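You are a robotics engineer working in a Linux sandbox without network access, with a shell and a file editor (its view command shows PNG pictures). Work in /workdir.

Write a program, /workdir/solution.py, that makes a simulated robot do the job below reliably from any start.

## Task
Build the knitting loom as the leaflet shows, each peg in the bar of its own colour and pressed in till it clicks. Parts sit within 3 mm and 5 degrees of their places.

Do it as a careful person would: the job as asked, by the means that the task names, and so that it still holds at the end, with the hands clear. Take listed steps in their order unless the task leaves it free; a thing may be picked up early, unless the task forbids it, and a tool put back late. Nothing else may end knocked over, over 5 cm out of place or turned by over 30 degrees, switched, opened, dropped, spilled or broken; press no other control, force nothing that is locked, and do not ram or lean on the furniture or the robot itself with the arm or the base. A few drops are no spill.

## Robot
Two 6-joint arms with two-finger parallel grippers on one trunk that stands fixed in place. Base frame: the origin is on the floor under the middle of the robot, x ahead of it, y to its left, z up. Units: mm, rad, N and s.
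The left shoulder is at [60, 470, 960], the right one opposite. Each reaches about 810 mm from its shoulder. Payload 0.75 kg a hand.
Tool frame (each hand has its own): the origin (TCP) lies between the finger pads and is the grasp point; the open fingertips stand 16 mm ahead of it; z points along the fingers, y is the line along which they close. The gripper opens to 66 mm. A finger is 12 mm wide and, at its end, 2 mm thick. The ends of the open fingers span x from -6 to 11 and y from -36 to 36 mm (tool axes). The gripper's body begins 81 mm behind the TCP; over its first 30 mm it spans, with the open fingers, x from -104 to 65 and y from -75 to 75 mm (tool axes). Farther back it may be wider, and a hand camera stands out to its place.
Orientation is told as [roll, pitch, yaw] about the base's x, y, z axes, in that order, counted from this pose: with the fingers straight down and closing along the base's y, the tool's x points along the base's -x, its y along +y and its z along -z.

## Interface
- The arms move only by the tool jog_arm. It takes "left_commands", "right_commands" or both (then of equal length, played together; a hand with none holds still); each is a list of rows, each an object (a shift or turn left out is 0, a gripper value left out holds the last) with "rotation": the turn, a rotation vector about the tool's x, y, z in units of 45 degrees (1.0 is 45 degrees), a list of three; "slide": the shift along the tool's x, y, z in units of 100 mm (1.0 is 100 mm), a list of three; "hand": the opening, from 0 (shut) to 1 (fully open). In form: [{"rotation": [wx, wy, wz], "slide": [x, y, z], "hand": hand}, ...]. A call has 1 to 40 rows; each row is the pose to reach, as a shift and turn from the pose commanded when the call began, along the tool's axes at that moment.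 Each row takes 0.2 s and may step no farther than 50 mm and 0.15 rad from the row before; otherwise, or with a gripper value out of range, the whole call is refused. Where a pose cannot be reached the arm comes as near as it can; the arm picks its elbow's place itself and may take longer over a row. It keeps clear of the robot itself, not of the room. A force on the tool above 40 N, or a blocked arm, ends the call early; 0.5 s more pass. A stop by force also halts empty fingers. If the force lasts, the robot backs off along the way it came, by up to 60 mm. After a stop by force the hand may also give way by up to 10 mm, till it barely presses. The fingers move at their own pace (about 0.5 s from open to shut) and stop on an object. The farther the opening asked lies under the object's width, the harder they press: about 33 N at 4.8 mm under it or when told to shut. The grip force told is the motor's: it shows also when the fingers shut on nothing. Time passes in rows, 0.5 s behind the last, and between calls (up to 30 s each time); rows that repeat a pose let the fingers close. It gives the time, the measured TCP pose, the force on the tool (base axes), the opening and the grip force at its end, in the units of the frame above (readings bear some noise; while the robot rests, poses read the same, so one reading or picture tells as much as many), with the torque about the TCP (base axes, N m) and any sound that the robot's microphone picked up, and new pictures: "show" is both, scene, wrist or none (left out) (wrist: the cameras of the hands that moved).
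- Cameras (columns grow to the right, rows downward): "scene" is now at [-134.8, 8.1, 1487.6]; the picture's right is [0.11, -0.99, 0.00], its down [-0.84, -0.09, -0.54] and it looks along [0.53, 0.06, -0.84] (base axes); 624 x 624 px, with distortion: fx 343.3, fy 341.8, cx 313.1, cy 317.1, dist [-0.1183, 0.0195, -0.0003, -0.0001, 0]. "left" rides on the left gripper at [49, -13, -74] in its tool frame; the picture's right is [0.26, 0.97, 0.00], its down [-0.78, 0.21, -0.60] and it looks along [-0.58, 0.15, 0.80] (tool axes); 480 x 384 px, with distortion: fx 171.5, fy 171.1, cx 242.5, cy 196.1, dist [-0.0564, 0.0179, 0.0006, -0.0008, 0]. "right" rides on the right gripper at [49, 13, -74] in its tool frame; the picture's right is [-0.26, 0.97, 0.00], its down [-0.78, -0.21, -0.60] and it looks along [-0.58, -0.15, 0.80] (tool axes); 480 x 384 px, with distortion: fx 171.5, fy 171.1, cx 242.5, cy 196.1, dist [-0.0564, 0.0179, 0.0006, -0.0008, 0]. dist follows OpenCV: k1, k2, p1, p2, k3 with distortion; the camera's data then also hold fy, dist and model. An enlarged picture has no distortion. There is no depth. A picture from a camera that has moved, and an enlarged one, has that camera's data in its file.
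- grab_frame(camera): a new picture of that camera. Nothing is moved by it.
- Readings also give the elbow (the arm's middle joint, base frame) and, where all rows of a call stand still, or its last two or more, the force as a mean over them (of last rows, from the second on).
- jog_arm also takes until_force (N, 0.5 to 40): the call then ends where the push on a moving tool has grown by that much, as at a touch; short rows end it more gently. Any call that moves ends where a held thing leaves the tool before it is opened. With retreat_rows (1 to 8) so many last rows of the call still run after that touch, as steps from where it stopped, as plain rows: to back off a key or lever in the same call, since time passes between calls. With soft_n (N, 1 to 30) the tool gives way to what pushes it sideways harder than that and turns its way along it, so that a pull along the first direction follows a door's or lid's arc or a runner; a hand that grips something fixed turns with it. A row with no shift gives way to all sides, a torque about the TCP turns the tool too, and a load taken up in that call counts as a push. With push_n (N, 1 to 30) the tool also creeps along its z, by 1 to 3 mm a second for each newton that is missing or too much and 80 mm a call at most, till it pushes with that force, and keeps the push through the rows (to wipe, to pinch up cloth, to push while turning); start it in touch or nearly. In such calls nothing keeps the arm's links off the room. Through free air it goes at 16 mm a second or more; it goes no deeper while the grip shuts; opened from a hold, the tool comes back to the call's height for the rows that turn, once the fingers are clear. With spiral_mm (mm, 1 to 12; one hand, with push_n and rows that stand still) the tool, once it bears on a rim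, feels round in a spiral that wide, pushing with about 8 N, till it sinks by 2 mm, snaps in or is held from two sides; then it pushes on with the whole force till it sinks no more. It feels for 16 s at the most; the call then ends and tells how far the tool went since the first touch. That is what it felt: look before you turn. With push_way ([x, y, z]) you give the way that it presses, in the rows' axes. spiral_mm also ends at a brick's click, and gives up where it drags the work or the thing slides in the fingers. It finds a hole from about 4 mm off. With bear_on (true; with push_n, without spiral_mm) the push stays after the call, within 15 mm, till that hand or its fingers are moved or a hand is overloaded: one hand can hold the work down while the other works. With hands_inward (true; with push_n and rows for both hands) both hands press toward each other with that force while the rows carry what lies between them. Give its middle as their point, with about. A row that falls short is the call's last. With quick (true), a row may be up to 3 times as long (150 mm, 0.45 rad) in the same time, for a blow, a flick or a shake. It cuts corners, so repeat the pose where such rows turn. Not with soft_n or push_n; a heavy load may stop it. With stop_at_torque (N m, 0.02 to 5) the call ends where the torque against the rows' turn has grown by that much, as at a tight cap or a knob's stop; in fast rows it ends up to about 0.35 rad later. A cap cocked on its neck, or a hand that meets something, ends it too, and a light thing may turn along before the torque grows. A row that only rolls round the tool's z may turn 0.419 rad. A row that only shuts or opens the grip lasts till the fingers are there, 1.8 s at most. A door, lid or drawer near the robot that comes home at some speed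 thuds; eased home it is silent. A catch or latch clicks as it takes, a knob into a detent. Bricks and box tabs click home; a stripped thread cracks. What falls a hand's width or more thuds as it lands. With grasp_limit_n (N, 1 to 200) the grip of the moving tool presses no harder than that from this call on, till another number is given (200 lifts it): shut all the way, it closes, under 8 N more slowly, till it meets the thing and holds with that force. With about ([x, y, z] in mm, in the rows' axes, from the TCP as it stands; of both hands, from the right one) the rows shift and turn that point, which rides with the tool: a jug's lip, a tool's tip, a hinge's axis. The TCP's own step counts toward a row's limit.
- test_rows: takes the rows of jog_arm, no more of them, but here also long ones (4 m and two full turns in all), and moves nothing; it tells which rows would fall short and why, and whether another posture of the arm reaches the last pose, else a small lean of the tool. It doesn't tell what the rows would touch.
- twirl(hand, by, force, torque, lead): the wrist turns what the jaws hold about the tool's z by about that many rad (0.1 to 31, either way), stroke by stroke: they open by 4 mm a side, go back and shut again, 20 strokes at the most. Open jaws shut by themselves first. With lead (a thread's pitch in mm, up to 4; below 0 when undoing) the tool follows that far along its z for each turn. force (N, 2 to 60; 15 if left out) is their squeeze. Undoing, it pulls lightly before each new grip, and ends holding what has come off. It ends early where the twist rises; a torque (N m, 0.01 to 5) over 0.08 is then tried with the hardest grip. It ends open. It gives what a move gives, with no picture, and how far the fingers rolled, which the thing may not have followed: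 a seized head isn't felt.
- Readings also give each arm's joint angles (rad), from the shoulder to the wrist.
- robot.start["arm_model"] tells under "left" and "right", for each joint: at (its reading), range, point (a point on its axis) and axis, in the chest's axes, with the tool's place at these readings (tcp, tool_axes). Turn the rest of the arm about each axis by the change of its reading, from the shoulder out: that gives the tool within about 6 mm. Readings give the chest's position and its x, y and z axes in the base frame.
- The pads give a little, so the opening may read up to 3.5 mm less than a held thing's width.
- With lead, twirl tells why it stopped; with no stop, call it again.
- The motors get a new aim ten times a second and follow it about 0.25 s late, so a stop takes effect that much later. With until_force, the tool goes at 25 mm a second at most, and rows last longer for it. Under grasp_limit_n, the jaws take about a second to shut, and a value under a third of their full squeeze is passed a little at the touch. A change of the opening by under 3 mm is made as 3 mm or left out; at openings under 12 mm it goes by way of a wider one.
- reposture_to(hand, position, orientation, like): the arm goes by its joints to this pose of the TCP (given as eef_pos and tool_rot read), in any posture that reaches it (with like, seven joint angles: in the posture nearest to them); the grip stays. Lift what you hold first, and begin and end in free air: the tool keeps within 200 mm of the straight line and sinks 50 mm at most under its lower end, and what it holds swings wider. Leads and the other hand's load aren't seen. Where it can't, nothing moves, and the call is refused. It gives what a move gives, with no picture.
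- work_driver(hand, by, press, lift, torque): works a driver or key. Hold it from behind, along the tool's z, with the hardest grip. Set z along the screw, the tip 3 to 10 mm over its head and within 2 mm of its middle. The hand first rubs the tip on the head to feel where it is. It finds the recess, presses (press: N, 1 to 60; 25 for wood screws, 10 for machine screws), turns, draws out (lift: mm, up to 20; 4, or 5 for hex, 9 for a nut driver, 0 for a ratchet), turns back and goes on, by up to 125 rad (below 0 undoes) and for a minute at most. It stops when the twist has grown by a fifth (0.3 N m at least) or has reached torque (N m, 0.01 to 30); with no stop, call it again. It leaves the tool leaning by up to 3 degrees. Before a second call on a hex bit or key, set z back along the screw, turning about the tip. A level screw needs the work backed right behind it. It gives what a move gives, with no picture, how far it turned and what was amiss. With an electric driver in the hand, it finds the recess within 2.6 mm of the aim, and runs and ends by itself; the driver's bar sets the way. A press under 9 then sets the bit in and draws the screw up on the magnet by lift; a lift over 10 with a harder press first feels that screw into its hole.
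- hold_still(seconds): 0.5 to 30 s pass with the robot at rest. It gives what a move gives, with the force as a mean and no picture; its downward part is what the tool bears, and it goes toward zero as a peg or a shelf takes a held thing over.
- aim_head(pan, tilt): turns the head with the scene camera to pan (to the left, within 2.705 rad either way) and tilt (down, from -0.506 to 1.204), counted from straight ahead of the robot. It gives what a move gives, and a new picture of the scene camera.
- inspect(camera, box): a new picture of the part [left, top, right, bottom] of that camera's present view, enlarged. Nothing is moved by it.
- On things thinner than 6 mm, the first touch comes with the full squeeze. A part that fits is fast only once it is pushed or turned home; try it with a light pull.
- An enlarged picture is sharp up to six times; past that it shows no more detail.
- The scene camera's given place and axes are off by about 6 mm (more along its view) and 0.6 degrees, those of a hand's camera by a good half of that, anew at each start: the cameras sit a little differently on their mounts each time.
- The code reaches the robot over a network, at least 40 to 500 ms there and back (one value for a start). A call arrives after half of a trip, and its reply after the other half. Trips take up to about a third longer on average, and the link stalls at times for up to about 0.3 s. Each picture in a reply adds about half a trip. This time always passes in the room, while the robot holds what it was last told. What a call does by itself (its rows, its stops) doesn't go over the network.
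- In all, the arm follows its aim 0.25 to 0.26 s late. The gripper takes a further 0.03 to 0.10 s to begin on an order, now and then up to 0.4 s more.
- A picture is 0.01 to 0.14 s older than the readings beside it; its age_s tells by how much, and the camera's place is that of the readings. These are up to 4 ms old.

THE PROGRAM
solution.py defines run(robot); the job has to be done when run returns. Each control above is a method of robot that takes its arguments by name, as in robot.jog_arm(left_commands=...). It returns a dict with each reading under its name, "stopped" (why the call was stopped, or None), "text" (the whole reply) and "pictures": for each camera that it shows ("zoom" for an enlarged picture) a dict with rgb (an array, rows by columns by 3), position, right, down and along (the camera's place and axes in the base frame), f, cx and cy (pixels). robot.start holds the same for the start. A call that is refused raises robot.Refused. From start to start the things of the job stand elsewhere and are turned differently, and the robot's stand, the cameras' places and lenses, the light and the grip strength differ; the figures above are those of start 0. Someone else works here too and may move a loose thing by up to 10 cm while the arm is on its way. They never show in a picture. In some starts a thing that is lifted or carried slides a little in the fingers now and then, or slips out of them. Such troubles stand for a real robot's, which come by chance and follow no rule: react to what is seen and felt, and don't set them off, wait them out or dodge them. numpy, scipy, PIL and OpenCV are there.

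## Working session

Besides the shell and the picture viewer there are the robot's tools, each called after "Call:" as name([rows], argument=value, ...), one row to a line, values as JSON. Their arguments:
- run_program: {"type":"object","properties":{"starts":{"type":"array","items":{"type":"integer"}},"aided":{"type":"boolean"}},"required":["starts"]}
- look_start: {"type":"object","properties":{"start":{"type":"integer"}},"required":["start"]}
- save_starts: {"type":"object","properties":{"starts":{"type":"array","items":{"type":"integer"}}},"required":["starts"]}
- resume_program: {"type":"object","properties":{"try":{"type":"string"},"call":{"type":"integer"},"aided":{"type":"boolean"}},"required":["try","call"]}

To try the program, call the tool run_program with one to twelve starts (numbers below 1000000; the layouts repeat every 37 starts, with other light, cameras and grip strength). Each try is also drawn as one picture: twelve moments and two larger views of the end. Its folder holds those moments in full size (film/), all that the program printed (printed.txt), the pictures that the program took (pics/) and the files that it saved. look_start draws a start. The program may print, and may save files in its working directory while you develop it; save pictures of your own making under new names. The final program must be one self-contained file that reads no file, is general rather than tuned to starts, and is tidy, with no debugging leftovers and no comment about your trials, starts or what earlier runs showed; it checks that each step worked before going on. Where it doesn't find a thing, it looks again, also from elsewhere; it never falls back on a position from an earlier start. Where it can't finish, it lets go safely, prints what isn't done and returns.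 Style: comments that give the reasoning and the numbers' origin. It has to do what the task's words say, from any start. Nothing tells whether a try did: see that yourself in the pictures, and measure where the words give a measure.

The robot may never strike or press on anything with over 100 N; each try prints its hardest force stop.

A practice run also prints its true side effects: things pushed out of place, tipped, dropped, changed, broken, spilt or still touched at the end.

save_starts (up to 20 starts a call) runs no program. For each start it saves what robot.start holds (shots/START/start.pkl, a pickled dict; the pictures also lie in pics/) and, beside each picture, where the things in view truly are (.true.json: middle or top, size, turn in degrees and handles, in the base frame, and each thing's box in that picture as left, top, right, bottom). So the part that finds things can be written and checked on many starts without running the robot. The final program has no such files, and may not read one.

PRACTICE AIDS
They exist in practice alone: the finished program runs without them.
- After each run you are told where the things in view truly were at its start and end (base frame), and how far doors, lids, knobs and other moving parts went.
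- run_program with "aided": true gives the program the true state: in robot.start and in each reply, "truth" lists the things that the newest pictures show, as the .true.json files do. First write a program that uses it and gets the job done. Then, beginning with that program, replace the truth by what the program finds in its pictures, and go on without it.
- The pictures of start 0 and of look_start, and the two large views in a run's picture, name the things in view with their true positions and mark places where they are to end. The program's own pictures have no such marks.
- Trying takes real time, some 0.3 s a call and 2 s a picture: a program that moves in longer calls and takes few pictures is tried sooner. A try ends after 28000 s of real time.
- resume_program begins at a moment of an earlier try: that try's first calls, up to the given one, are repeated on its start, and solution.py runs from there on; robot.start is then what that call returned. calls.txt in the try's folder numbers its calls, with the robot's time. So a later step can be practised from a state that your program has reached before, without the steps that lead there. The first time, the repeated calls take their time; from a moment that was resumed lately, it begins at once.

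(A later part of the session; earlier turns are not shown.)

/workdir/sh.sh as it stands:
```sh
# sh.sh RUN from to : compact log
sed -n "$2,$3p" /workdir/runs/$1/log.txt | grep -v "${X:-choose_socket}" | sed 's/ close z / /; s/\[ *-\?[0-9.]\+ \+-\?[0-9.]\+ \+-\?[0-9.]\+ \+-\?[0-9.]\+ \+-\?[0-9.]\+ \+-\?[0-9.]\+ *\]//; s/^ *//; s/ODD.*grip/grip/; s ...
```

Call:
run_program(starts=[160,271,382,309,259,490,418,383,423,375,273,416], aided=true)

```text
start 160: the program ran to its end; ended at 833 s after 500 calls; force stops 0; side effects: none; picture: runs/052_start160/film.png
truly, at the start (base frame, mm): loom bar middle [462.0, 144.0, 749.0], turned 1.0 degrees; loom bar middle [433.0, 75.0, 749.0], turned 26.0 degrees; loom bar middle [326.0, 46.0, 749.0], turned 76.0 degrees; loom bar middle [617.0, 112.0, 749.0], turned 114.0 degrees; loom peg middle [441.0, -72.0, 770.0], turned 79.0 degrees; loom peg middle [547.0, -93.0, 770.0], turned 79.0 degrees; loom peg middle [413.0, -28.0, 770.0], turned 79.0 degrees; loom peg middle [519.0, -48.0, 770.0], turned 79.0 degrees; loom peg middle [484.0, -42.0, 770.0], turned 79.0 degrees; loom peg middle [590.0, -62.0, 770.0], turned 79.0 degrees; loom peg middle [512.0, -86.0, 770.0], turned 79.0 degrees; loom peg middle [583.0, -99.0, 770.0], turned 79.0 degrees; loom peg middle [448.0, -35.0, 770.0], turned 79.0 degrees; loom peg middle [477.0, -79.0, 770.0], turned 79.0 degrees; loom peg middle [554.0, -55.0, 770.0], turned 79.0 degrees; loom peg middle [406.0, -65.0, 770.0], turned 79.0 degrees
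truly, at the end (base frame, mm): loom bar middle [352.0, 136.0, 749.0], turned 1.0 degrees; loom bar middle [354.0, 47.0, 749.0], turned 1.0 degrees; loom bar middle [308.0, 91.0, 749.0], turned 91.0 degrees; loom bar middle [398.0, 92.0, 749.0], turned 91.0 degrees; loom peg middle [367.0, 137.0, 768.0], turned 71.0 degrees; loom peg middle [307.0, 136.0, 768.0], turned 125.0 degrees; loom peg middle [309.0, 46.0, 768.0], turned 91.0 degrees; loom peg middle [399.0, 47.0, 768.0], turned 94.0 degrees; loom peg middle [397.0, 137.0, 768.0], turned 106.0 degrees; loom peg middle [337.0, 136.0, 768.0], turned 104.0 degrees; loom peg middle [369.0, 47.0, 768.0], turned 97.0 degrees; loom peg middle [339.0, 46.0, 768.0], turned 131.0 degrees; loom peg middle [308.0, 106.0, 768.0], turned 105.0 degrees; loom peg middle [309.0, 76.0, 768.0], turned 100.0 degrees; loom peg middle [398.0, 107.0, 768.0], turned 100.0 degrees; loom peg middle [399.0, 77.0, 768.0], turned 108.0 degrees
Looking again: the yellow bar does not go into its place.
The loom is built: four bars joined and twelve pegs clicked in.

start 271: the program ran to its end; ended at 1081 s after 540 calls; force stops 0; side effects: none; picture: runs/052_start271/film.png
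truly, at the start (base frame, mm): loom bar middle [462.0, 144.0, 749.0], turned 1.0 degrees; loom bar middle [433.0, 75.0, 749.0], turned 26.0 degrees; loom bar middle [326.0, 46.0, 749.0], turned 76.0 degrees; loom bar middle [617.0, 112.0, 749.0], turned 114.0 degrees; loom peg middle [441.0, -72.0, 770.0], turned 79.0 degrees; loom peg middle [547.0, -93.0, 770.0], turned 79.0 degrees; loom peg middle [413.0, -28.0, 770.0], turned 79.0 degrees; loom peg middle [519.0, -48.0, 770.0], turned 79.0 degrees; loom peg middle [484.0, -42.0, 770.0], turned 79.0 degrees; loom peg middle [590.0, -62.0, 770.0], turned 79.0 degrees; loom peg middle [512.0, -86.0, 770.0], turned 79.0 degrees; loom peg middle [583.0, -99.0, 770.0], turned 79.0 degrees; loom peg middle [448.0, -35.0, 770.0], turned 79.0 degrees; loom peg middle [477.0, -79.0, 770.0], turned 79.0 degrees; loom peg middle [554.0, -55.0, 770.0], turned 79.0 degrees; loom peg middle [406.0, -65.0, 770.0], turned 79.0 degrees
truly, at the end (base frame, mm): loom bar middle [358.0, 130.0, 749.0], turned 0.0 degrees; loom bar middle [360.0, 40.0, 749.0], turned 0.0 degrees; loom bar middle [314.0, 85.0, 749.0], turned -89.0 degrees; loom bar middle [404.0, 85.0, 749.0], turned 91.0 degrees; loom peg middle [373.0, 130.0, 768.0], turned 71.0 degrees; loom peg middle [313.0, 130.0, 768.0], turned 126.0 degrees; loom peg middle [315.0, 40.0, 768.0], turned 90.0 degrees; loom peg middle [405.0, 40.0, 768.0], turned 91.0 degrees; loom peg middle [403.0, 130.0, 768.0], turned 105.0 degrees; loom peg middle [343.0, 130.0, 768.0], turned 96.0 degrees; loom peg middle [375.0, 40.0, 768.0], turned 96.0 degrees; loom peg middle [345.0, 40.0, 768.0], turned 130.0 degrees; loom peg middle [314.0, 100.0, 768.0], turned 107.0 degrees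; loom peg middle [314.0, 70.0, 768.0], turned 107.0 degrees; loom peg middle [404.0, 100.0, 768.0], turned 108.0 degrees; loom peg middle [404.0, 70.0, 768.0], turned 106.0 degrees
Looking again: cannot make out the yellow bar.
Looking again: the fingers do not get down round the yellow bar.
The loom is built: four bars joined and twelve pegs clicked in.

start 382: the program ran to its end; ended at 872 s after 516 calls; force stops 0; side effects: none; picture: runs/052_start382/film.png
truly, at the start (base frame, mm): loom bar middle [462.0, 144.0, 749.0], turned 1.0 degrees; loom bar middle [433.0, 75.0, 749.0], turned 26.0 degrees; loom bar middle [326.0, 46.0, 749.0], turned 76.0 degrees; loom bar middle [617.0, 112.0, 749.0], turned 114.0 degrees; loom peg middle [441.0, -72.0, 770.0], turned 79.0 degrees; loom peg middle [547.0, -93.0, 770.0], turned 79.0 degrees; loom peg middle [413.0, -28.0, 770.0], turned 79.0 degrees; loom peg middle [519.0, -49.0, 770.0], turned 79.0 degrees; loom peg middle [484.0, -42.0, 770.0], turned 79.0 degrees; loom peg middle [590.0, -62.0, 770.0], turned 79.0 degrees; loom peg middle [512.0, -86.0, 770.0], turned 79.0 degrees; loom peg middle [583.0, -100.0, 770.0], turned 79.0 degrees; loom peg middle [448.0, -35.0, 770.0], turned 79.0 degrees; loom peg middle [477.0, -79.0, 770.0], turned 79.0 degrees; loom peg middle [554.0, -55.0, 770.0], turned 79.0 degrees; loom peg middle [406.0, -66.0, 770.0], turned 79.0 degrees
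truly, at the end (base frame, mm): loom bar middle [356.0, 134.0, 749.0], turned 0.0 degrees; loom bar middle [355.0, 44.0, 749.0], turned 0.0 degrees; loom bar middle [311.0, 89.0, 749.0], turned 90.0 degrees; loom bar middle [401.0, 89.0, 749.0], turned 90.0 degrees; loom peg middle [371.0, 134.0, 768.0], turned 74.0 degrees; loom peg middle [311.0, 134.0, 768.0], turned 125.0 degrees; loom peg middle [310.0, 44.0, 768.0], turned 90.0 degrees; loom peg middle [400.0, 44.0, 768.0], turned 95.0 degrees; loom peg middle [401.0, 134.0, 768.0], turned 108.0 degrees; loom peg middle [341.0, 134.0, 768.0], turned 104.0 degrees; loom peg middle [371.0, 44.0, 768.0], turned 96.0 degrees; loom peg middle [341.0, 44.0, 768.0], turned 132.0 degrees; loom peg middle [311.0, 104.0, 768.0], turned 107.0 degrees; loom peg middle [311.0, 74.0, 768.0], turned 112.0 degrees; loom peg middle [401.0, 104.0, 768.0], turned 106.0 degrees; loom peg middle [400.0, 74.0, 768.0], turned 101.0 degrees
Looking again: cannot make out the yellow bar.
The loom is built: four bars joined and twelve pegs clicked in.

start 309: the program ran to its end; ended at 992 s after 519 calls; force stops 0; side effects: none; picture: runs/052_start309/film.png
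truly, at the start (base frame, mm): loom bar middle [434.0, 193.0, 749.0], turned 9.0 degrees; loom bar middle [483.0, 81.0, 749.0], turned 5.0 degrees; loom bar middle [285.0, 74.0, 749.0], turned 95.0 degrees; loom bar middle [590.0, 66.0, 749.0], turned 101.0 degrees; loom peg middle [425.0, -120.0, 770.0], turned 92.0 degrees; loom peg middle [533.0, -116.0, 770.0], turned 92.0 degrees; loom peg middle [387.0, -83.0, 770.0], turned 92.0 degrees; loom peg middle [495.0, -79.0, 770.0], turned 92.0 degrees; loom peg middle [459.0, -81.0, 770.0], turned 92.0 degrees; loom peg middle [567.0, -77.0, 770.0], turned 92.0 degrees; loom peg middle [497.0, -117.0, 770.0], turned 92.0 degrees; loom peg middle [569.0, -115.0, 770.0], turned 92.0 degrees; loom peg middle [423.0, -82.0, 770.0], turned 92.0 degrees; loom peg middle [461.0, -119.0, 770.0], turned 92.0 degrees; loom peg middle [531.0, -78.0, 770.0], turned 92.0 degrees; loom peg middle [389.0, -121.0, 770.0], turned 92.0 degrees
truly, at the end (base frame, mm): loom bar middle [384.0, 91.0, 749.0], turned -38.0 degrees; loom bar middle [331.0, 19.0, 749.0], turned -38.0 degrees; loom bar middle [322.0, 83.0, 749.0], turned 53.0 degrees; loom bar middle [393.0, 27.0, 749.0], turned 53.0 degrees; loom peg middle [396.0, 82.0, 768.0], turned 66.0 degrees; loom peg middle [349.0, 119.0, 768.0], turned 121.0 degrees; loom peg middle [342.0, 10.0, 768.0], turned 75.0 degrees; loom peg middle [366.0, -9.0, 768.0], turned 102.0 degrees; loom peg middle [419.0, 63.0, 768.0], turned 124.0 degrees; loom peg middle [372.0, 100.0, 768.0], turned 133.0 degrees; loom peg middle [295.0, 47.0, 768.0], turned 113.0 degrees; loom peg middle [319.0, 28.0, 768.0], turned 120.0 degrees; loom peg middle [313.0, 71.0, 768.0], turned 98.0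 degrees; loom peg middle [331.0, 95.0, 768.0], turned 111.0 degrees; loom peg middle [402.0, 39.0, 768.0], turned 106.0 degrees; loom peg middle [384.0, 15.0, 768.0], turned 117.0 degrees
The loom is built: four bars joined and twelve pegs clicked in.

start 259: the program ran to its end; ended at 818 s after 493 calls; force stops 0; side effects: none; picture: runs/052_start259/film.png
truly, at the start (base frame, mm): loom bar middle [474.0, 150.0, 749.0], turned -15.0 degrees; loom bar middle [476.0, 72.0, 749.0], turned -2.0 degrees; loom bar middle [304.0, 123.0, 749.0], turned 87.0 degrees; loom bar middle [624.0, 114.0, 749.0], turned 85.0 degrees; loom peg middle [442.0, -87.0, 770.0], turned 92.0 degrees; loom peg middle [550.0, -83.0, 770.0], turned 92.0 degrees; loom peg middle [405.0, -50.0, 770.0], turned 92.0 degrees; loom peg middle [513.0, -47.0, 770.0], turned 92.0 degrees; loom peg middle [477.0, -48.0, 770.0], turned 92.0 degrees; loom peg middle [585.0, -44.0, 770.0], turned 92.0 degrees; loom peg middle [514.0, -85.0, 770.0], turned 92.0 degrees; loom peg middle [586.0, -82.0, 770.0], turned 92.0 degrees; loom peg middle [441.0, -49.0, 770.0], turned 92.0 degrees; loom peg middle [478.0, -86.0, 770.0], turned 92.0 degrees; loom peg middle [549.0, -46.0, 770.0], turned 92.0 degrees; loom peg middle [406.0, -88.0, 770.0], turned 92.0 degrees
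truly, at the end (base frame, mm): loom bar middle [365.0, 129.0, 749.0], turned -9.0 degrees; loom bar middle [350.0, 40.0, 749.0], turned -9.0 degrees; loom bar middle [313.0, 92.0, 749.0], turned 81.0 degrees; loom bar middle [402.0, 78.0, 749.0], turned 81.0 degrees; loom peg middle [380.0, 127.0, 768.0], turned 120.0 degrees; loom peg middle [409.0, 122.0, 768.0], turned 130.0 degrees; loom peg middle [306.0, 47.0, 768.0], turned 108.0 degrees; loom peg middle [365.0, 38.0, 768.0], turned 97.0 degrees; loom peg middle [320.0, 136.0, 768.0], turned 137.0 degrees; loom peg middle [350.0, 132.0, 768.0], turned 145.0 degrees; loom peg middle [395.0, 34.0, 768.0], turned 108.0 degrees; loom peg middle [336.0, 43.0, 768.0], turned 134.0 degrees; loom peg middle [311.0, 77.0, 768.0], turned 110.0 degrees; loom peg middle [316.0, 106.0, 768.0], turned 133.0 degrees; loom peg middle [404.0, 93.0, 768.0], turned 121.0 degrees; loom peg middle [400.0, 63.0, 768.0], turned 111.0 degrees
The loom is built: four bars joined and twelve pegs clicked in.

start 490: the program ran to its end; ended at 1087 s after 588 calls; force stops 0; side effects: none; picture: runs/052_start490/film.png
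truly, at the start (base frame, mm): loom bar middle [428.0, 169.0, 749.0], turned -4.0 degrees; loom bar middle [441.0, 68.0, 749.0], turned -19.0 degrees; loom bar middle [303.0, 186.0, 749.0], turned 86.0 degrees; loom bar middle [572.0, 166.0, 749.0], turned 58.0 degrees; loom peg middle [412.0, -59.0, 770.0], turned 85.0 degrees; loom peg middle [519.0, -68.0, 770.0], turned 85.0 degrees; loom peg middle [379.0, -18.0, 770.0], turned 85.0 degrees; loom peg middle [487.0, -27.0, 770.0], turned 85.0 degrees; loom peg middle [451.0, -24.0, 770.0], turned 85.0 degrees; loom peg middle [559.0, -33.0, 770.0], turned 85.0 degrees; loom peg middle [484.0, -65.0, 770.0], turned 85.0 degrees; loom peg middle [555.0, -71.0, 770.0], turned 85.0 degrees; loom peg middle [415.0, -21.0, 770.0], turned 85.0 degrees; loom peg middle [448.0, -62.0, 770.0], turned 85.0 degrees; loom peg middle [523.0, -30.0, 770.0], turned 85.0 degrees; loom peg middle [376.0, -56.0, 770.0], turned 85.0 degrees
truly, at the end (base frame, mm): loom bar middle [366.0, 143.0, 749.0], turned -9.0 degrees; loom bar middle [353.0, 54.0, 749.0], turned -9.0 degrees; loom bar middle [315.0, 106.0, 749.0], turned 82.0 degrees; loom bar middle [404.0, 92.0, 749.0], turned 82.0 degrees; loom peg middle [321.0, 150.0, 768.0], turned 79.0 degrees; loom peg middle [381.0, 141.0, 768.0], turned 110.0 degrees; loom peg middle [397.0, 47.0, 768.0], turned 89.0 degrees; loom peg middle [368.0, 52.0, 768.0], turned 86.0 degrees; loom peg middle [410.0, 136.0, 768.0], turned 110.0 degrees; loom peg middle [351.0, 145.0, 768.0], turned 91.0 degrees; loom peg middle [308.0, 61.0, 768.0], turned 115.0 degrees; loom peg middle [338.0, 57.0, 768.0], turned 121.0 degrees; loom peg middle [317.0, 121.0, 768.0], turned 109.0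 degrees; loom peg middle [313.0, 91.0, 768.0], turned 101.0 degrees; loom peg middle [406.0, 107.0, 768.0], turned 104.0 degrees; loom peg middle [401.0, 77.0, 768.0], turned 128.0 degrees
The loom is built: four bars joined and twelve pegs clicked in.

start 418: the program ran to its end; ended at 784 s after 491 calls; force stops 0; side effects: none; picture: runs/052_start418/film.png
truly, at the start (base frame, mm): loom bar middle [432.0, 172.0, 749.0], turned -6.0 degrees; loom bar middle [484.0, 72.0, 749.0], turned 28.0 degrees; loom bar middle [368.0, 65.0, 749.0], turned 72.0 degrees; loom bar middle [603.0, 138.0, 749.0], turned 107.0 degrees; loom peg middle [356.0, -73.0, 770.0], turned 88.0 degrees; loom peg middle [464.0, -77.0, 770.0], turned 88.0 degrees; loom peg middle [321.0, -34.0, 770.0], turned 88.0 degrees; loom peg middle [429.0, -38.0, 770.0], turned 88.0 degrees; loom peg middle [393.0, -37.0, 770.0], turned 88.0 degrees; loom peg middle [501.0, -40.0, 770.0], turned 88.0 degrees; loom peg middle [428.0, -76.0, 770.0], turned 88.0 degrees; loom peg middle [500.0, -78.0, 770.0], turned 88.0 degrees; loom peg middle [357.0, -35.0, 770.0], turned 88.0 degrees; loom peg middle [392.0, -75.0, 770.0], turned 88.0 degrees; loom peg middle [465.0, -39.0, 770.0], turned 88.0 degrees; loom peg middle [320.0, -72.0, 770.0], turned 88.0 degrees
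truly, at the end (base frame, mm): loom bar middle [376.0, 122.0, 749.0], turned -10.0 degrees; loom bar middle [361.0, 34.0, 749.0], turned -10.0 degrees; loom bar middle [324.0, 85.0, 749.0], turned 81.0 degrees; loom bar middle [412.0, 70.0, 749.0], turned 81.0 degrees; loom peg middle [331.0, 130.0, 768.0], turned 142.0 degrees; loom peg middle [361.0, 125.0, 768.0], turned 133.0 degrees; loom peg middle [405.0, 26.0, 768.0], turned 98.0 degrees; loom peg middle [317.0, 41.0, 768.0], turned 101.0 degrees; loom peg middle [420.0, 115.0, 768.0], turned 89.0 degrees; loom peg middle [390.0, 120.0, 768.0], turned 72.0 degrees; loom peg middle [346.0, 36.0, 768.0], turned 142.0 degrees; loom peg middle [376.0, 31.0, 768.0], turned 103.0 degrees; loom peg middle [327.0, 100.0, 768.0], turned 116.0 degrees; loom peg middle [322.0, 71.0, 768.0], turned 110.0 degrees; loom peg middle [415.0, 85.0, 768.0], turned 127.0 degrees; loom peg middle [410.0, 56.0, 768.0], turned 122.0 degrees
The loom is built: four bars joined and twelve pegs clicked in.

start 383: the program ran to its end; ended at 834 s after 511 calls; force stops 0; side effects: none; picture: runs/052_start383/film.png
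truly, at the start (base frame, mm): loom bar middle [433.0, 193.0, 749.0], turned 9.0 degrees; loom bar middle [483.0, 81.0, 749.0], turned 5.0 degrees; loom bar middle [285.0, 74.0, 749.0], turned 95.0 degrees; loom bar middle [590.0, 66.0, 749.0], turned 101.0 degrees; loom peg middle [425.0, -120.0, 770.0], turned 92.0 degrees; loom peg middle [533.0, -116.0, 770.0], turned 92.0 degrees; loom peg middle [388.0, -83.0, 770.0], turned 92.0 degrees; loom peg middle [495.0, -79.0, 770.0], turned 92.0 degrees; loom peg middle [459.0, -81.0, 770.0], turned 92.0 degrees; loom peg middle [567.0, -77.0, 770.0], turned 92.0 degrees; loom peg middle [497.0, -117.0, 770.0], turned 92.0 degrees; loom peg middle [569.0, -115.0, 770.0], turned 92.0 degrees; loom peg middle [423.0, -82.0, 770.0], turned 92.0 degrees; loom peg middle [461.0, -118.0, 770.0], turned 92.0 degrees; loom peg middle [531.0, -78.0, 770.0], turned 92.0 degrees; loom peg middle [389.0, -121.0, 770.0], turned 92.0 degrees
truly, at the end (base frame, mm): loom bar middle [379.0, 85.0, 749.0], turned -21.0 degrees; loom bar middle [350.0, -1.0, 749.0], turned -21.0 degrees; loom bar middle [323.0, 58.0, 749.0], turned 71.0 degrees; loom bar middle [407.0, 26.0, 749.0], turned 71.0 degrees; loom peg middle [365.0, 90.0, 768.0], turned 81.0 degrees; loom peg middle [421.0, 69.0, 768.0], turned 128.0 degrees; loom peg middle [336.0, 5.0, 768.0], turned 99.0 degrees; loom peg middle [308.0, 15.0, 768.0], turned 111.0 degrees; loom peg middle [337.0, 101.0, 768.0], turned 110.0 degrees; loom peg middle [393.0, 79.0, 768.0], turned 128.0 degrees; loom peg middle [392.0, -16.0, 768.0], turned 104.0 degrees; loom peg middle [364.0, -6.0, 768.0], turned 86.0 degrees; loom peg middle [318.0, 44.0, 768.0], turned 102.0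 degrees; loom peg middle [328.0, 72.0, 768.0], turned 107.0 degrees; loom peg middle [412.0, 40.0, 768.0], turned 107.0 degrees; loom peg middle [402.0, 12.0, 768.0], turned 83.0 degrees
The loom is built: four bars joined and twelve pegs clicked in.

start 423: the program ran to its end; ended at 2046 s after 1197 calls; force stops 0; side effects: none; picture: runs/052_start423/film.png
truly, at the start (base frame, mm): loom bar middle [429.0, 170.0, 749.0], turned 10.0 degrees; loom bar middle [454.0, 94.0, 749.0], turned -15.0 degrees; loom bar middle [333.0, 23.0, 749.0], turned 64.0 degrees; loom bar middle [610.0, 101.0, 749.0], turned 91.0 degrees; loom peg middle [384.0, -115.0, 770.0], turned 92.0 degrees; loom peg middle [492.0, -111.0, 770.0], turned 92.0 degrees; loom peg middle [347.0, -79.0, 770.0], turned 92.0 degrees; loom peg middle [455.0, -75.0, 770.0], turned 92.0 degrees; loom peg middle [419.0, -76.0, 770.0], turned 92.0 degrees; loom peg middle [527.0, -72.0, 770.0], turned 92.0 degrees; loom peg middle [456.0, -113.0, 770.0], turned 92.0 degrees; loom peg middle [528.0, -110.0, 770.0], turned 92.0 degrees; loom peg middle [383.0, -77.0, 770.0], turned 92.0 degrees; loom peg middle [420.0, -114.0, 770.0], turned 92.0 degrees; loom peg middle [491.0, -73.0, 770.0], turned 92.0 degrees; loom peg middle [348.0, -117.0, 770.0], turned 92.0 degrees
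truly, at the end (base frame, mm): loom bar middle [352.0, 80.0, 749.0], turned -10.0 degrees; loom bar middle [336.0, -10.0, 749.0], turned -10.0 degrees; loom bar middle [345.0, 182.0, 750.0], turned 179.0 degrees; loom bar middle [610.0, 101.0, 749.0], turned 91.0 degrees; loom peg middle [384.0, -115.0, 770.0], turned 92.0 degrees; loom peg middle [492.0, -111.0, 770.0], turned 92.0 degrees; loom peg middle [347.0, -79.0, 770.0], turned 92.0 degrees; loom peg middle [455.0, -75.0, 770.0], turned 92.0 degrees; loom peg middle [419.0, -76.0, 770.0], turned 92.0 degrees; loom peg middle [527.0, -72.0, 770.0], turned 92.0 degrees; loom peg middle [456.0, -113.0, 770.0], turned 92.0 degrees; loom peg middle [528.0, -110.0, 770.0], turned 92.0 degrees; loom peg middle [383.0, -77.0, 770.0], turned 92.0 degrees; loom peg middle [420.0, -114.0, 770.0], turned 92.0 degrees; loom peg middle [491.0, -73.0, 770.0], turned 92.0 degrees; loom peg middle [348.0, -117.0, 770.0], turned 92.0 degrees
Looking again: stopped in row 6 (left hand): the held thing left the tool; the commanded pose is now the measured one.
The yellow bar has slipped out of the fingers.
Looking again: the yellow bar does not go into its place.
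Looking again: the yellow bar does not go into its place.
Looking again: the yellow bar does not go into its place.
Looking again: cannot make out the yellow bar.
Looking again: the yellow bar does not go into its place.
Looking again: the yellow bar does not go into its place.
Looking again: the yellow bar does not go into its place.
Looking again: the yellow bar does not go into its place.
Looking again: the yellow bar does not go into its place.
Looking again: the yellow bar does not go into its place.
Looking again: the yellow bar does not go into its place.
Looking again: the yellow bar does not go into its place.
Looking again: the yellow bar does not go into its place.
Looking again: the yellow bar does not go into its place.
Looking again: the yellow bar does not go into its place.
Looking again: the yellow bar does not go into its place.
Looking again: the yellow bar does not go into its place.
Looking again: the yellow bar does not go into its place.
Looking again: the yellow bar does not go into its place.
Looking again: the yellow bar does not go into its place.
Looking again: the yellow bar does not go into its place.
Not done: the pink bar, the yellow bar, the purple bar, a pink peg, a pink peg, a teal peg, a teal peg, a pink peg, a pink peg, a teal peg, a teal peg, a purple peg, a purple peg, a yellow peg, a yellow peg

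start 375: the program ran to its end; ended at 844 s after 527 calls; force stops 0; side effects: none; picture: runs/052_start375/film.png
truly, at the start (base frame, mm): loom bar middle [448.0, 144.0, 749.0], turned 5.0 degrees; loom bar middle [474.0, 37.0, 749.0], turned -9.0 degrees; loom bar middle [315.0, 84.0, 749.0], turned 120.0 degrees; loom bar middle [600.0, 141.0, 749.0], turned 98.0 degrees; loom peg middle [412.0, -91.0, 770.0], turned 89.0 degrees; loom peg middle [520.0, -92.0, 770.0], turned 89.0 degrees; loom peg middle [377.0, -53.0, 770.0], turned 89.0 degrees; loom peg middle [485.0, -54.0, 770.0], turned 89.0 degrees; loom peg middle [449.0, -53.0, 770.0], turned 89.0 degrees; loom peg middle [557.0, -54.0, 770.0], turned 89.0 degrees; loom peg middle [484.0, -92.0, 770.0], turned 89.0 degrees; loom peg middle [556.0, -92.0, 770.0], turned 89.0 degrees; loom peg middle [413.0, -53.0, 770.0], turned 89.0 degrees; loom peg middle [448.0, -91.0, 770.0], turned 89.0 degrees; loom peg middle [521.0, -54.0, 770.0], turned 89.0 degrees; loom peg middle [376.0, -91.0, 770.0], turned 89.0 degrees
truly, at the end (base frame, mm): loom bar middle [365.0, 116.0, 749.0], turned -8.0 degrees; loom bar middle [351.0, 27.0, 749.0], turned -8.0 degrees; loom bar middle [313.0, 78.0, 749.0], turned -98.0 degrees; loom bar middle [403.0, 65.0, 749.0], turned 82.0 degrees; loom peg middle [350.0, 118.0, 768.0], turned 154.0 degrees; loom peg middle [320.0, 123.0, 768.0], turned 127.0 degrees; loom peg middle [337.0, 29.0, 768.0], turned 102.0 degrees; loom peg middle [396.0, 21.0, 768.0], turned 96.0 degrees; loom peg middle [409.0, 110.0, 768.0], turned 137.0 degrees; loom peg middle [380.0, 114.0, 768.0], turned 127.0 degrees; loom peg middle [366.0, 25.0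, 768.0], turned 87.0 degrees; loom peg middle [307.0, 34.0, 768.0], turned 116.0 degrees; loom peg middle [315.0, 93.0, 768.0], turned 113.0 degrees; loom peg middle [311.0, 63.0, 768.0], turned 120.0 degrees; loom peg middle [405.0, 80.0, 768.0], turned 110.0 degrees; loom peg middle [400.0, 50.0, 768.0], turned 102.0 degrees
The loom is built: four bars joined and twelve pegs clicked in.

start 273: the program ran to its end; ended at 883 s after 528 calls; force stops 0; side effects: none; picture: runs/052_start273/film.png
truly, at the start (base frame, mm): loom bar middle [466.0, 155.0, 749.0], turned -22.0 degrees; loom bar middle [483.0, 83.0, 749.0], turned -1.0 degrees; loom bar middle [325.0, 43.0, 749.0], turned 117.0 degrees; loom bar middle [589.0, 62.0, 749.0], turned 79.0 degrees; loom peg middle [375.0, -116.0, 770.0], turned 96.0 degrees; loom peg middle [482.0, -104.0, 770.0], turned 96.0 degrees; loom peg middle [335.0, -83.0, 770.0], turned 96.0 degrees; loom peg middle [442.0, -71.0, 770.0], turned 96.0 degrees; loom peg middle [407.0, -75.0, 770.0], turned 96.0 degrees; loom peg middle [514.0, -63.0, 770.0], turned 96.0 degrees; loom peg middle [447.0, -108.0, 770.0], turned 96.0 degrees; loom peg middle [518.0, -100.0, 770.0], turned 96.0 degrees; loom peg middle [371.0, -79.0, 770.0], turned 96.0 degrees; loom peg middle [411.0, -112.0, 770.0], turned 96.0 degrees; loom peg middle [478.0, -67.0, 770.0], turned 96.0 degrees; loom peg middle [339.0, -120.0, 770.0], turned 96.0 degrees
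truly, at the end (base frame, mm): loom bar middle [374.0, 102.0, 749.0], turned -18.0 degrees; loom bar middle [347.0, 16.0, 749.0], turned -18.0 degrees; loom bar middle [318.0, 73.0, 749.0], turned 73.0 degrees; loom bar middle [403.0, 45.0, 749.0], turned 73.0 degrees; loom peg middle [360.0, 107.0, 768.0], turned 88.0 degrees; loom peg middle [388.0, 98.0, 768.0], turned 118.0 degrees; loom peg middle [333.0, 21.0, 768.0], turned 126.0 degrees; loom peg middle [305.0, 30.0, 768.0], turned 98.0 degrees; loom peg middle [417.0, 89.0, 768.0], turned 136.0 degrees; loom peg middle [331.0, 116.0, 768.0], turned 135.0 degrees; loom peg middle [362.0, 12.0, 768.0], turned 100.0 degrees; loom peg middle [390.0, 2.0, 768.0], turned 111.0 degrees; loom peg middle [314.0, 59.0, 768.0], turned 131.0 degrees; loom peg middle [322.0, 88.0, 768.0], turned 137.0 degrees; loom peg middle [408.0, 60.0, 768.0], turned 107.0 degrees; loom peg middle [399.0, 31.0, 768.0], turned 69.0 degrees
Looking again: cannot make out the purple bar.
The loom is built: four bars joined and twelve pegs clicked in.

start 416: the program ran to its end; ended at 775 s after 466 calls; force stops 0; side effects: none; picture: runs/052_start416/film.png
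truly, at the start (base frame, mm): loom bar middle [428.0, 169.0, 749.0], turned -4.0 degrees; loom bar middle [441.0, 68.0, 749.0], turned -19.0 degrees; loom bar middle [303.0, 186.0, 749.0], turned 86.0 degrees; loom bar middle [572.0, 166.0, 749.0], turned 58.0 degrees; loom peg middle [412.0, -59.0, 770.0], turned 85.0 degrees; loom peg middle [519.0, -68.0, 770.0], turned 85.0 degrees; loom peg middle [379.0, -18.0, 770.0], turned 85.0 degrees; loom peg middle [487.0, -27.0, 770.0], turned 85.0 degrees; loom peg middle [451.0, -24.0, 770.0], turned 85.0 degrees; loom peg middle [559.0, -33.0, 770.0], turned 85.0 degrees; loom peg middle [484.0, -65.0, 770.0], turned 85.0 degrees; loom peg middle [555.0, -71.0, 770.0], turned 85.0 degrees; loom peg middle [415.0, -21.0, 770.0], turned 85.0 degrees; loom peg middle [448.0, -62.0, 770.0], turned 85.0 degrees; loom peg middle [523.0, -30.0, 770.0], turned 85.0 degrees; loom peg middle [376.0, -56.0, 770.0], turned 85.0 degrees
truly, at the end (base frame, mm): loom bar middle [361.0, 146.0, 749.0], turned -8.0 degrees; loom bar middle [349.0, 57.0, 749.0], turned -8.0 degrees; loom bar middle [311.0, 108.0, 749.0], turned 83.0 degrees; loom bar middle [400.0, 96.0, 749.0], turned 83.0 degrees; loom peg middle [316.0, 153.0, 768.0], turned 79.0 degrees; loom peg middle [376.0, 144.0, 768.0], turned 123.0 degrees; loom peg middle [394.0, 51.0, 768.0], turned 89.0 degrees; loom peg middle [305.0, 63.0, 768.0], turned 107.0 degrees; loom peg middle [405.0, 140.0, 768.0], turned 103.0 degrees; loom peg middle [346.0, 148.0, 768.0], turned 151.0 degrees; loom peg middle [334.0, 59.0, 768.0], turned 135.0 degrees; loom peg middle [364.0, 55.0, 768.0], turned 97.0 degrees; loom peg middle [312.0, 123.0, 768.0], turned 113.0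 degrees; loom peg middle [309.0, 93.0, 768.0], turned 106.0 degrees; loom peg middle [401.0, 111.0, 768.0], turned 106.0 degrees; loom peg middle [398.0, 81.0, 768.0], turned 128.0 degrees
The loom is built: four bars joined and twelve pegs clicked in.
```

```bash
cd /workdir; grep -n "PRINT" runs/052_start423/log.txt | head -5; n=$(grep -n "PRINT" runs/052_start423/log.txt | head -1 | cut -d: -f1); W=170 sh sh.sh 052_start423 $((n-22)) $((n+50))
```

```text
78:PRINT Looking again: stopped in row 6 (left hand): the held thing left the tool; the commanded pose is now the measured one.
80:PRINT The yellow bar has slipped out of the fingers.
106:PRINT Looking again: the yellow bar does not go into its place.
127:PRINT Looking again: the yellow bar does not go into its place.
148:PRINT Looking again: the yellow bar does not go into its place.
v018 c71 l close w OK pinkbarb 130:0.96 
miss 1.47 h-0.4 a0.4 F[ 1. -2. 2.] w31.8 lag[2. 0.2 2.3] 
seek_held 109:0.95 [ 5.7 -0.06 19.63] x[-56.67 0.33 8.46] z[ -8.46 -0.01 -56.67] w18.9 
lay c74 t128 left
v019 c77 l wide w OK tealbarb 190:0.99 pinkbarb 108:0.95 grip [ 5.7 -0. 19.6] [ -8. -0. -57.]
v020 c79 l OK tealbarb 111:0.98 pinkbarb 109:0.95 grip [ 5.6 0.1 19.5] [ -8. -0. -57.]
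miss 0.63 h6.7 a0.4 F[ 1. -1. 2.] w18.9 lag[ 2.3 -1. 3. ] 
v021 c81 l OK tealbarb 100:0.95 pinkbarb 94:0.90 grip [ 5.7 0. 19.5] [ -8. -0. -57.]
miss 0.75 h0.2 a0.3 F[-1. 0. 3.] w18.9 lag[ 2.3 -1. 3. ] 
survey c83 t144
v022 c87 h wide z OK tealbarb 242:0.91 pinkbarb 143:0.90 yellowbb 251:0.98 purplebb 223:0.99 racka 1759:0.81 
v023 c88 h OK tealbarb 236:0.98 pinkbarb 140:0.93 yellowbb 115:0.99 purplebb 0:0.50 racka 832:0.85 
check_bars [1, 2] 0.53 0.17 76.66 218.89 
pick_bar c88 t151 yellow bar
choose_bar_grasp left [-3. 0. 20.] z[ 0. 0. -1.] y[-0. -1. 0.] 32.0 True strain 0.0 
v024 c91 l wide w OK yellowbb 126:0.98 
v025 c93 l close w OK yellowbb 126:0.98 
miss 0.33 h21.5 a0.2 F[ 0. -2. 4.] w32.1 lag[ 0.8 0.8 -0. ] 
v026 c95 l close w OK yellowbb 126:0.98 
miss 0.31 h-0.0 a0.3 F[ 1. -1. 4.] w32.1 lag[ 0.8 0.8 -0. ] 
TEXT 97 jog_arm stopped in row 6 (left hand): the held thing left the tool; the commanded pose is now the measured one
KEYS {'stopped in row 6 (left hand)': 'the held thing left the tool; the commanded pose is now the measured one'}
PRINT Looking again: stopped in row 6 (left hand): the held thing left the tool; the commanded pose is now the measured one.
survey c97 t169
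PRINT The yellow bar has slipped out of the fingers.
v027 c103 h wide z OK tealbarb 242:0.93 pinkbarb 143:0.82 yellowbb 0:0.50 purplebb 225:0.99 racka 1760:0.81 
seek yellow bar True 285.5 178.1 -65.9 238:0.21 (0.6s)
v028 c103 h OK tealbarb 242:0.92 pinkbarb 143:0.82 yellowbb 246:0.69 purplebb 225:0.99 racka 1762:0.82 
v029 c104 h OK tealbarb 235:0.98 pinkbarb 142:0.93 yellowbb 118:0.38 purplebb 0:0.50 racka 830:0.85 ODD yellowbb 118:0.38 
check_bars [1, 2] 0.43 0.15 81.81 218.96 
pick_bar c104 t179 yellow bar
choose_bar_grasp left [ 3. 0. 20.] z[ 0. 0. -1.] y[0. 1. 0.] 66.0 True strain 0.0 
locate (4.6s)
v030 c109 l wide w OK yellowbb 108:0.78 
v031 c111 l close w OK yellowbb 109:0.78 
miss 0.15 h22.1 a0.3 F[ 1. -1. 4.] w66.0 lag[ 0.7 1.4 -0. ] 
v032 c113 l close w OK yellowbb 109:0.77 
miss 0.41 h0.2 a0.3 F[ 0. -2. 4.] w66.0 lag[ 0.7 1.4 -0. ] 
seek_held 73:0.70 [ 3.69 -0.17 22.26] x[-57.29 -0.24 0.75] z[ -0.75 0.01 -57.3 ] w16.8 (0.4s)
lay c116 t203 left
v033 c119 l wide w OK tealbarb 200:0.92 yellowbb 93:0.61 grip [ 3.5 -0.3 21.8] [ 1. -0. -57.]
v034 c121 l OK tealbarb 168:0.98 yellowbb 49:0.73 grip [ 3.4 -0.2 21.5] [ 0. -0. -57.]
miss 0.38 h22.2 a0.3 F[ 0. -2. 3.] w16.8 lag[1.8 1.3 2.5] 
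v035 c123 l OK tealbarb 162:0.98 yellowbb 49:0.72 grip [ 3.4 -0.2 21.5] [ 0. -0. -57.]
miss 0.55 h13.2 a0.3 F[ 1. -2. 4.] w16.8 lag[1.8 1.3 2.5] 
notch_offset 0.31 
notch_offset 0.55 
v036 c125 l OK tealbarb 162:0.98 yellowbb 51:0.69 grip [ 3.5 -0.2 21.5] [ 0. -0. -57.]
miss 1.99 h9.3 a0.4 F[-0. -0. 6.] w16.8 lag[1.8 1.3 2.5] 
notch_offset 1.48 
PRINT Looking again: the yellow bar does not go into its place.
survey c126 t218
v037 c131 h wide z OK tealbarb 242:0.91 pinkbarb 143:0.93 purplebb 225:0.94 racka 1760:0.81 
v038 c132 h OK tealbarb 232:0.98 pinkbarb 138:0.92 purplebb 0:0.50 racka 833:0.85 
check_bars [1, 2] 0.67 0.85 408.88 218.68 
lay c132 t227 left
locate (2.9s)
v039 c137 l wide w OK tealbarb 177:0.98 yellowbb 90:0.62 grip [ 3.3 -0.5 21.2] [ 2. -0. -57.]
v040 c139 l OK tealbarb 163:0.98 yellowbb 48:0.73 grip [ 3.2 -0.4 20.9] [ 1. -0. -57.]
miss 0.97 h22.3 a0.6 F[ 0. -2. 3.] w16.8 lag[2.6 0.8 2.1] 
v041 c141 l OK tealbarb 164:0.98 yellowbb 48:0.74 grip [ 3.3 -0.4 20.9] [ 1. -0. -57.]
miss 0.90 h23.4 a0.7 F[ 0. -2. 4.] w16.8 lag[2.4 1.1 1.7] 
v042 c143 l OK tealbarb 161:0.98 yellowbb 45:0.75 grip [ 3.2 -0.3 20.9] [ 1. -0. -57.]
miss 0.65 h21.5 a0.2 F[ 0. -2. 3.] w16.8 lag[2. 0.9 2. ] 
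v043 c145 l OK tealbarb 161:0.98 yellowbb 50:0.70 grip [ 3.2 -0.4 21. ] [ 1. -0. -57.]
miss 0.73 h12.3 a0.2 F[ 1. -1. 4.] w16.8 lag[2. 0.9 2. ] 
notch_offset 0.71 
notch_offset 0.62 
v044 c147 l OK tealbarb 161:0.98 yellowbb 50:0.71 grip [ 3.2 -0.4 21. ] [ 1. -0. -57.]
miss 1.22 h9.7 a0.9 F[-1. 2. 8.] w16.8 lag[2. 0.9 2. ] 
notch_offset 1.23 
PRINT Looking again: the yellow bar does not go into its place.
survey c148 t255
```

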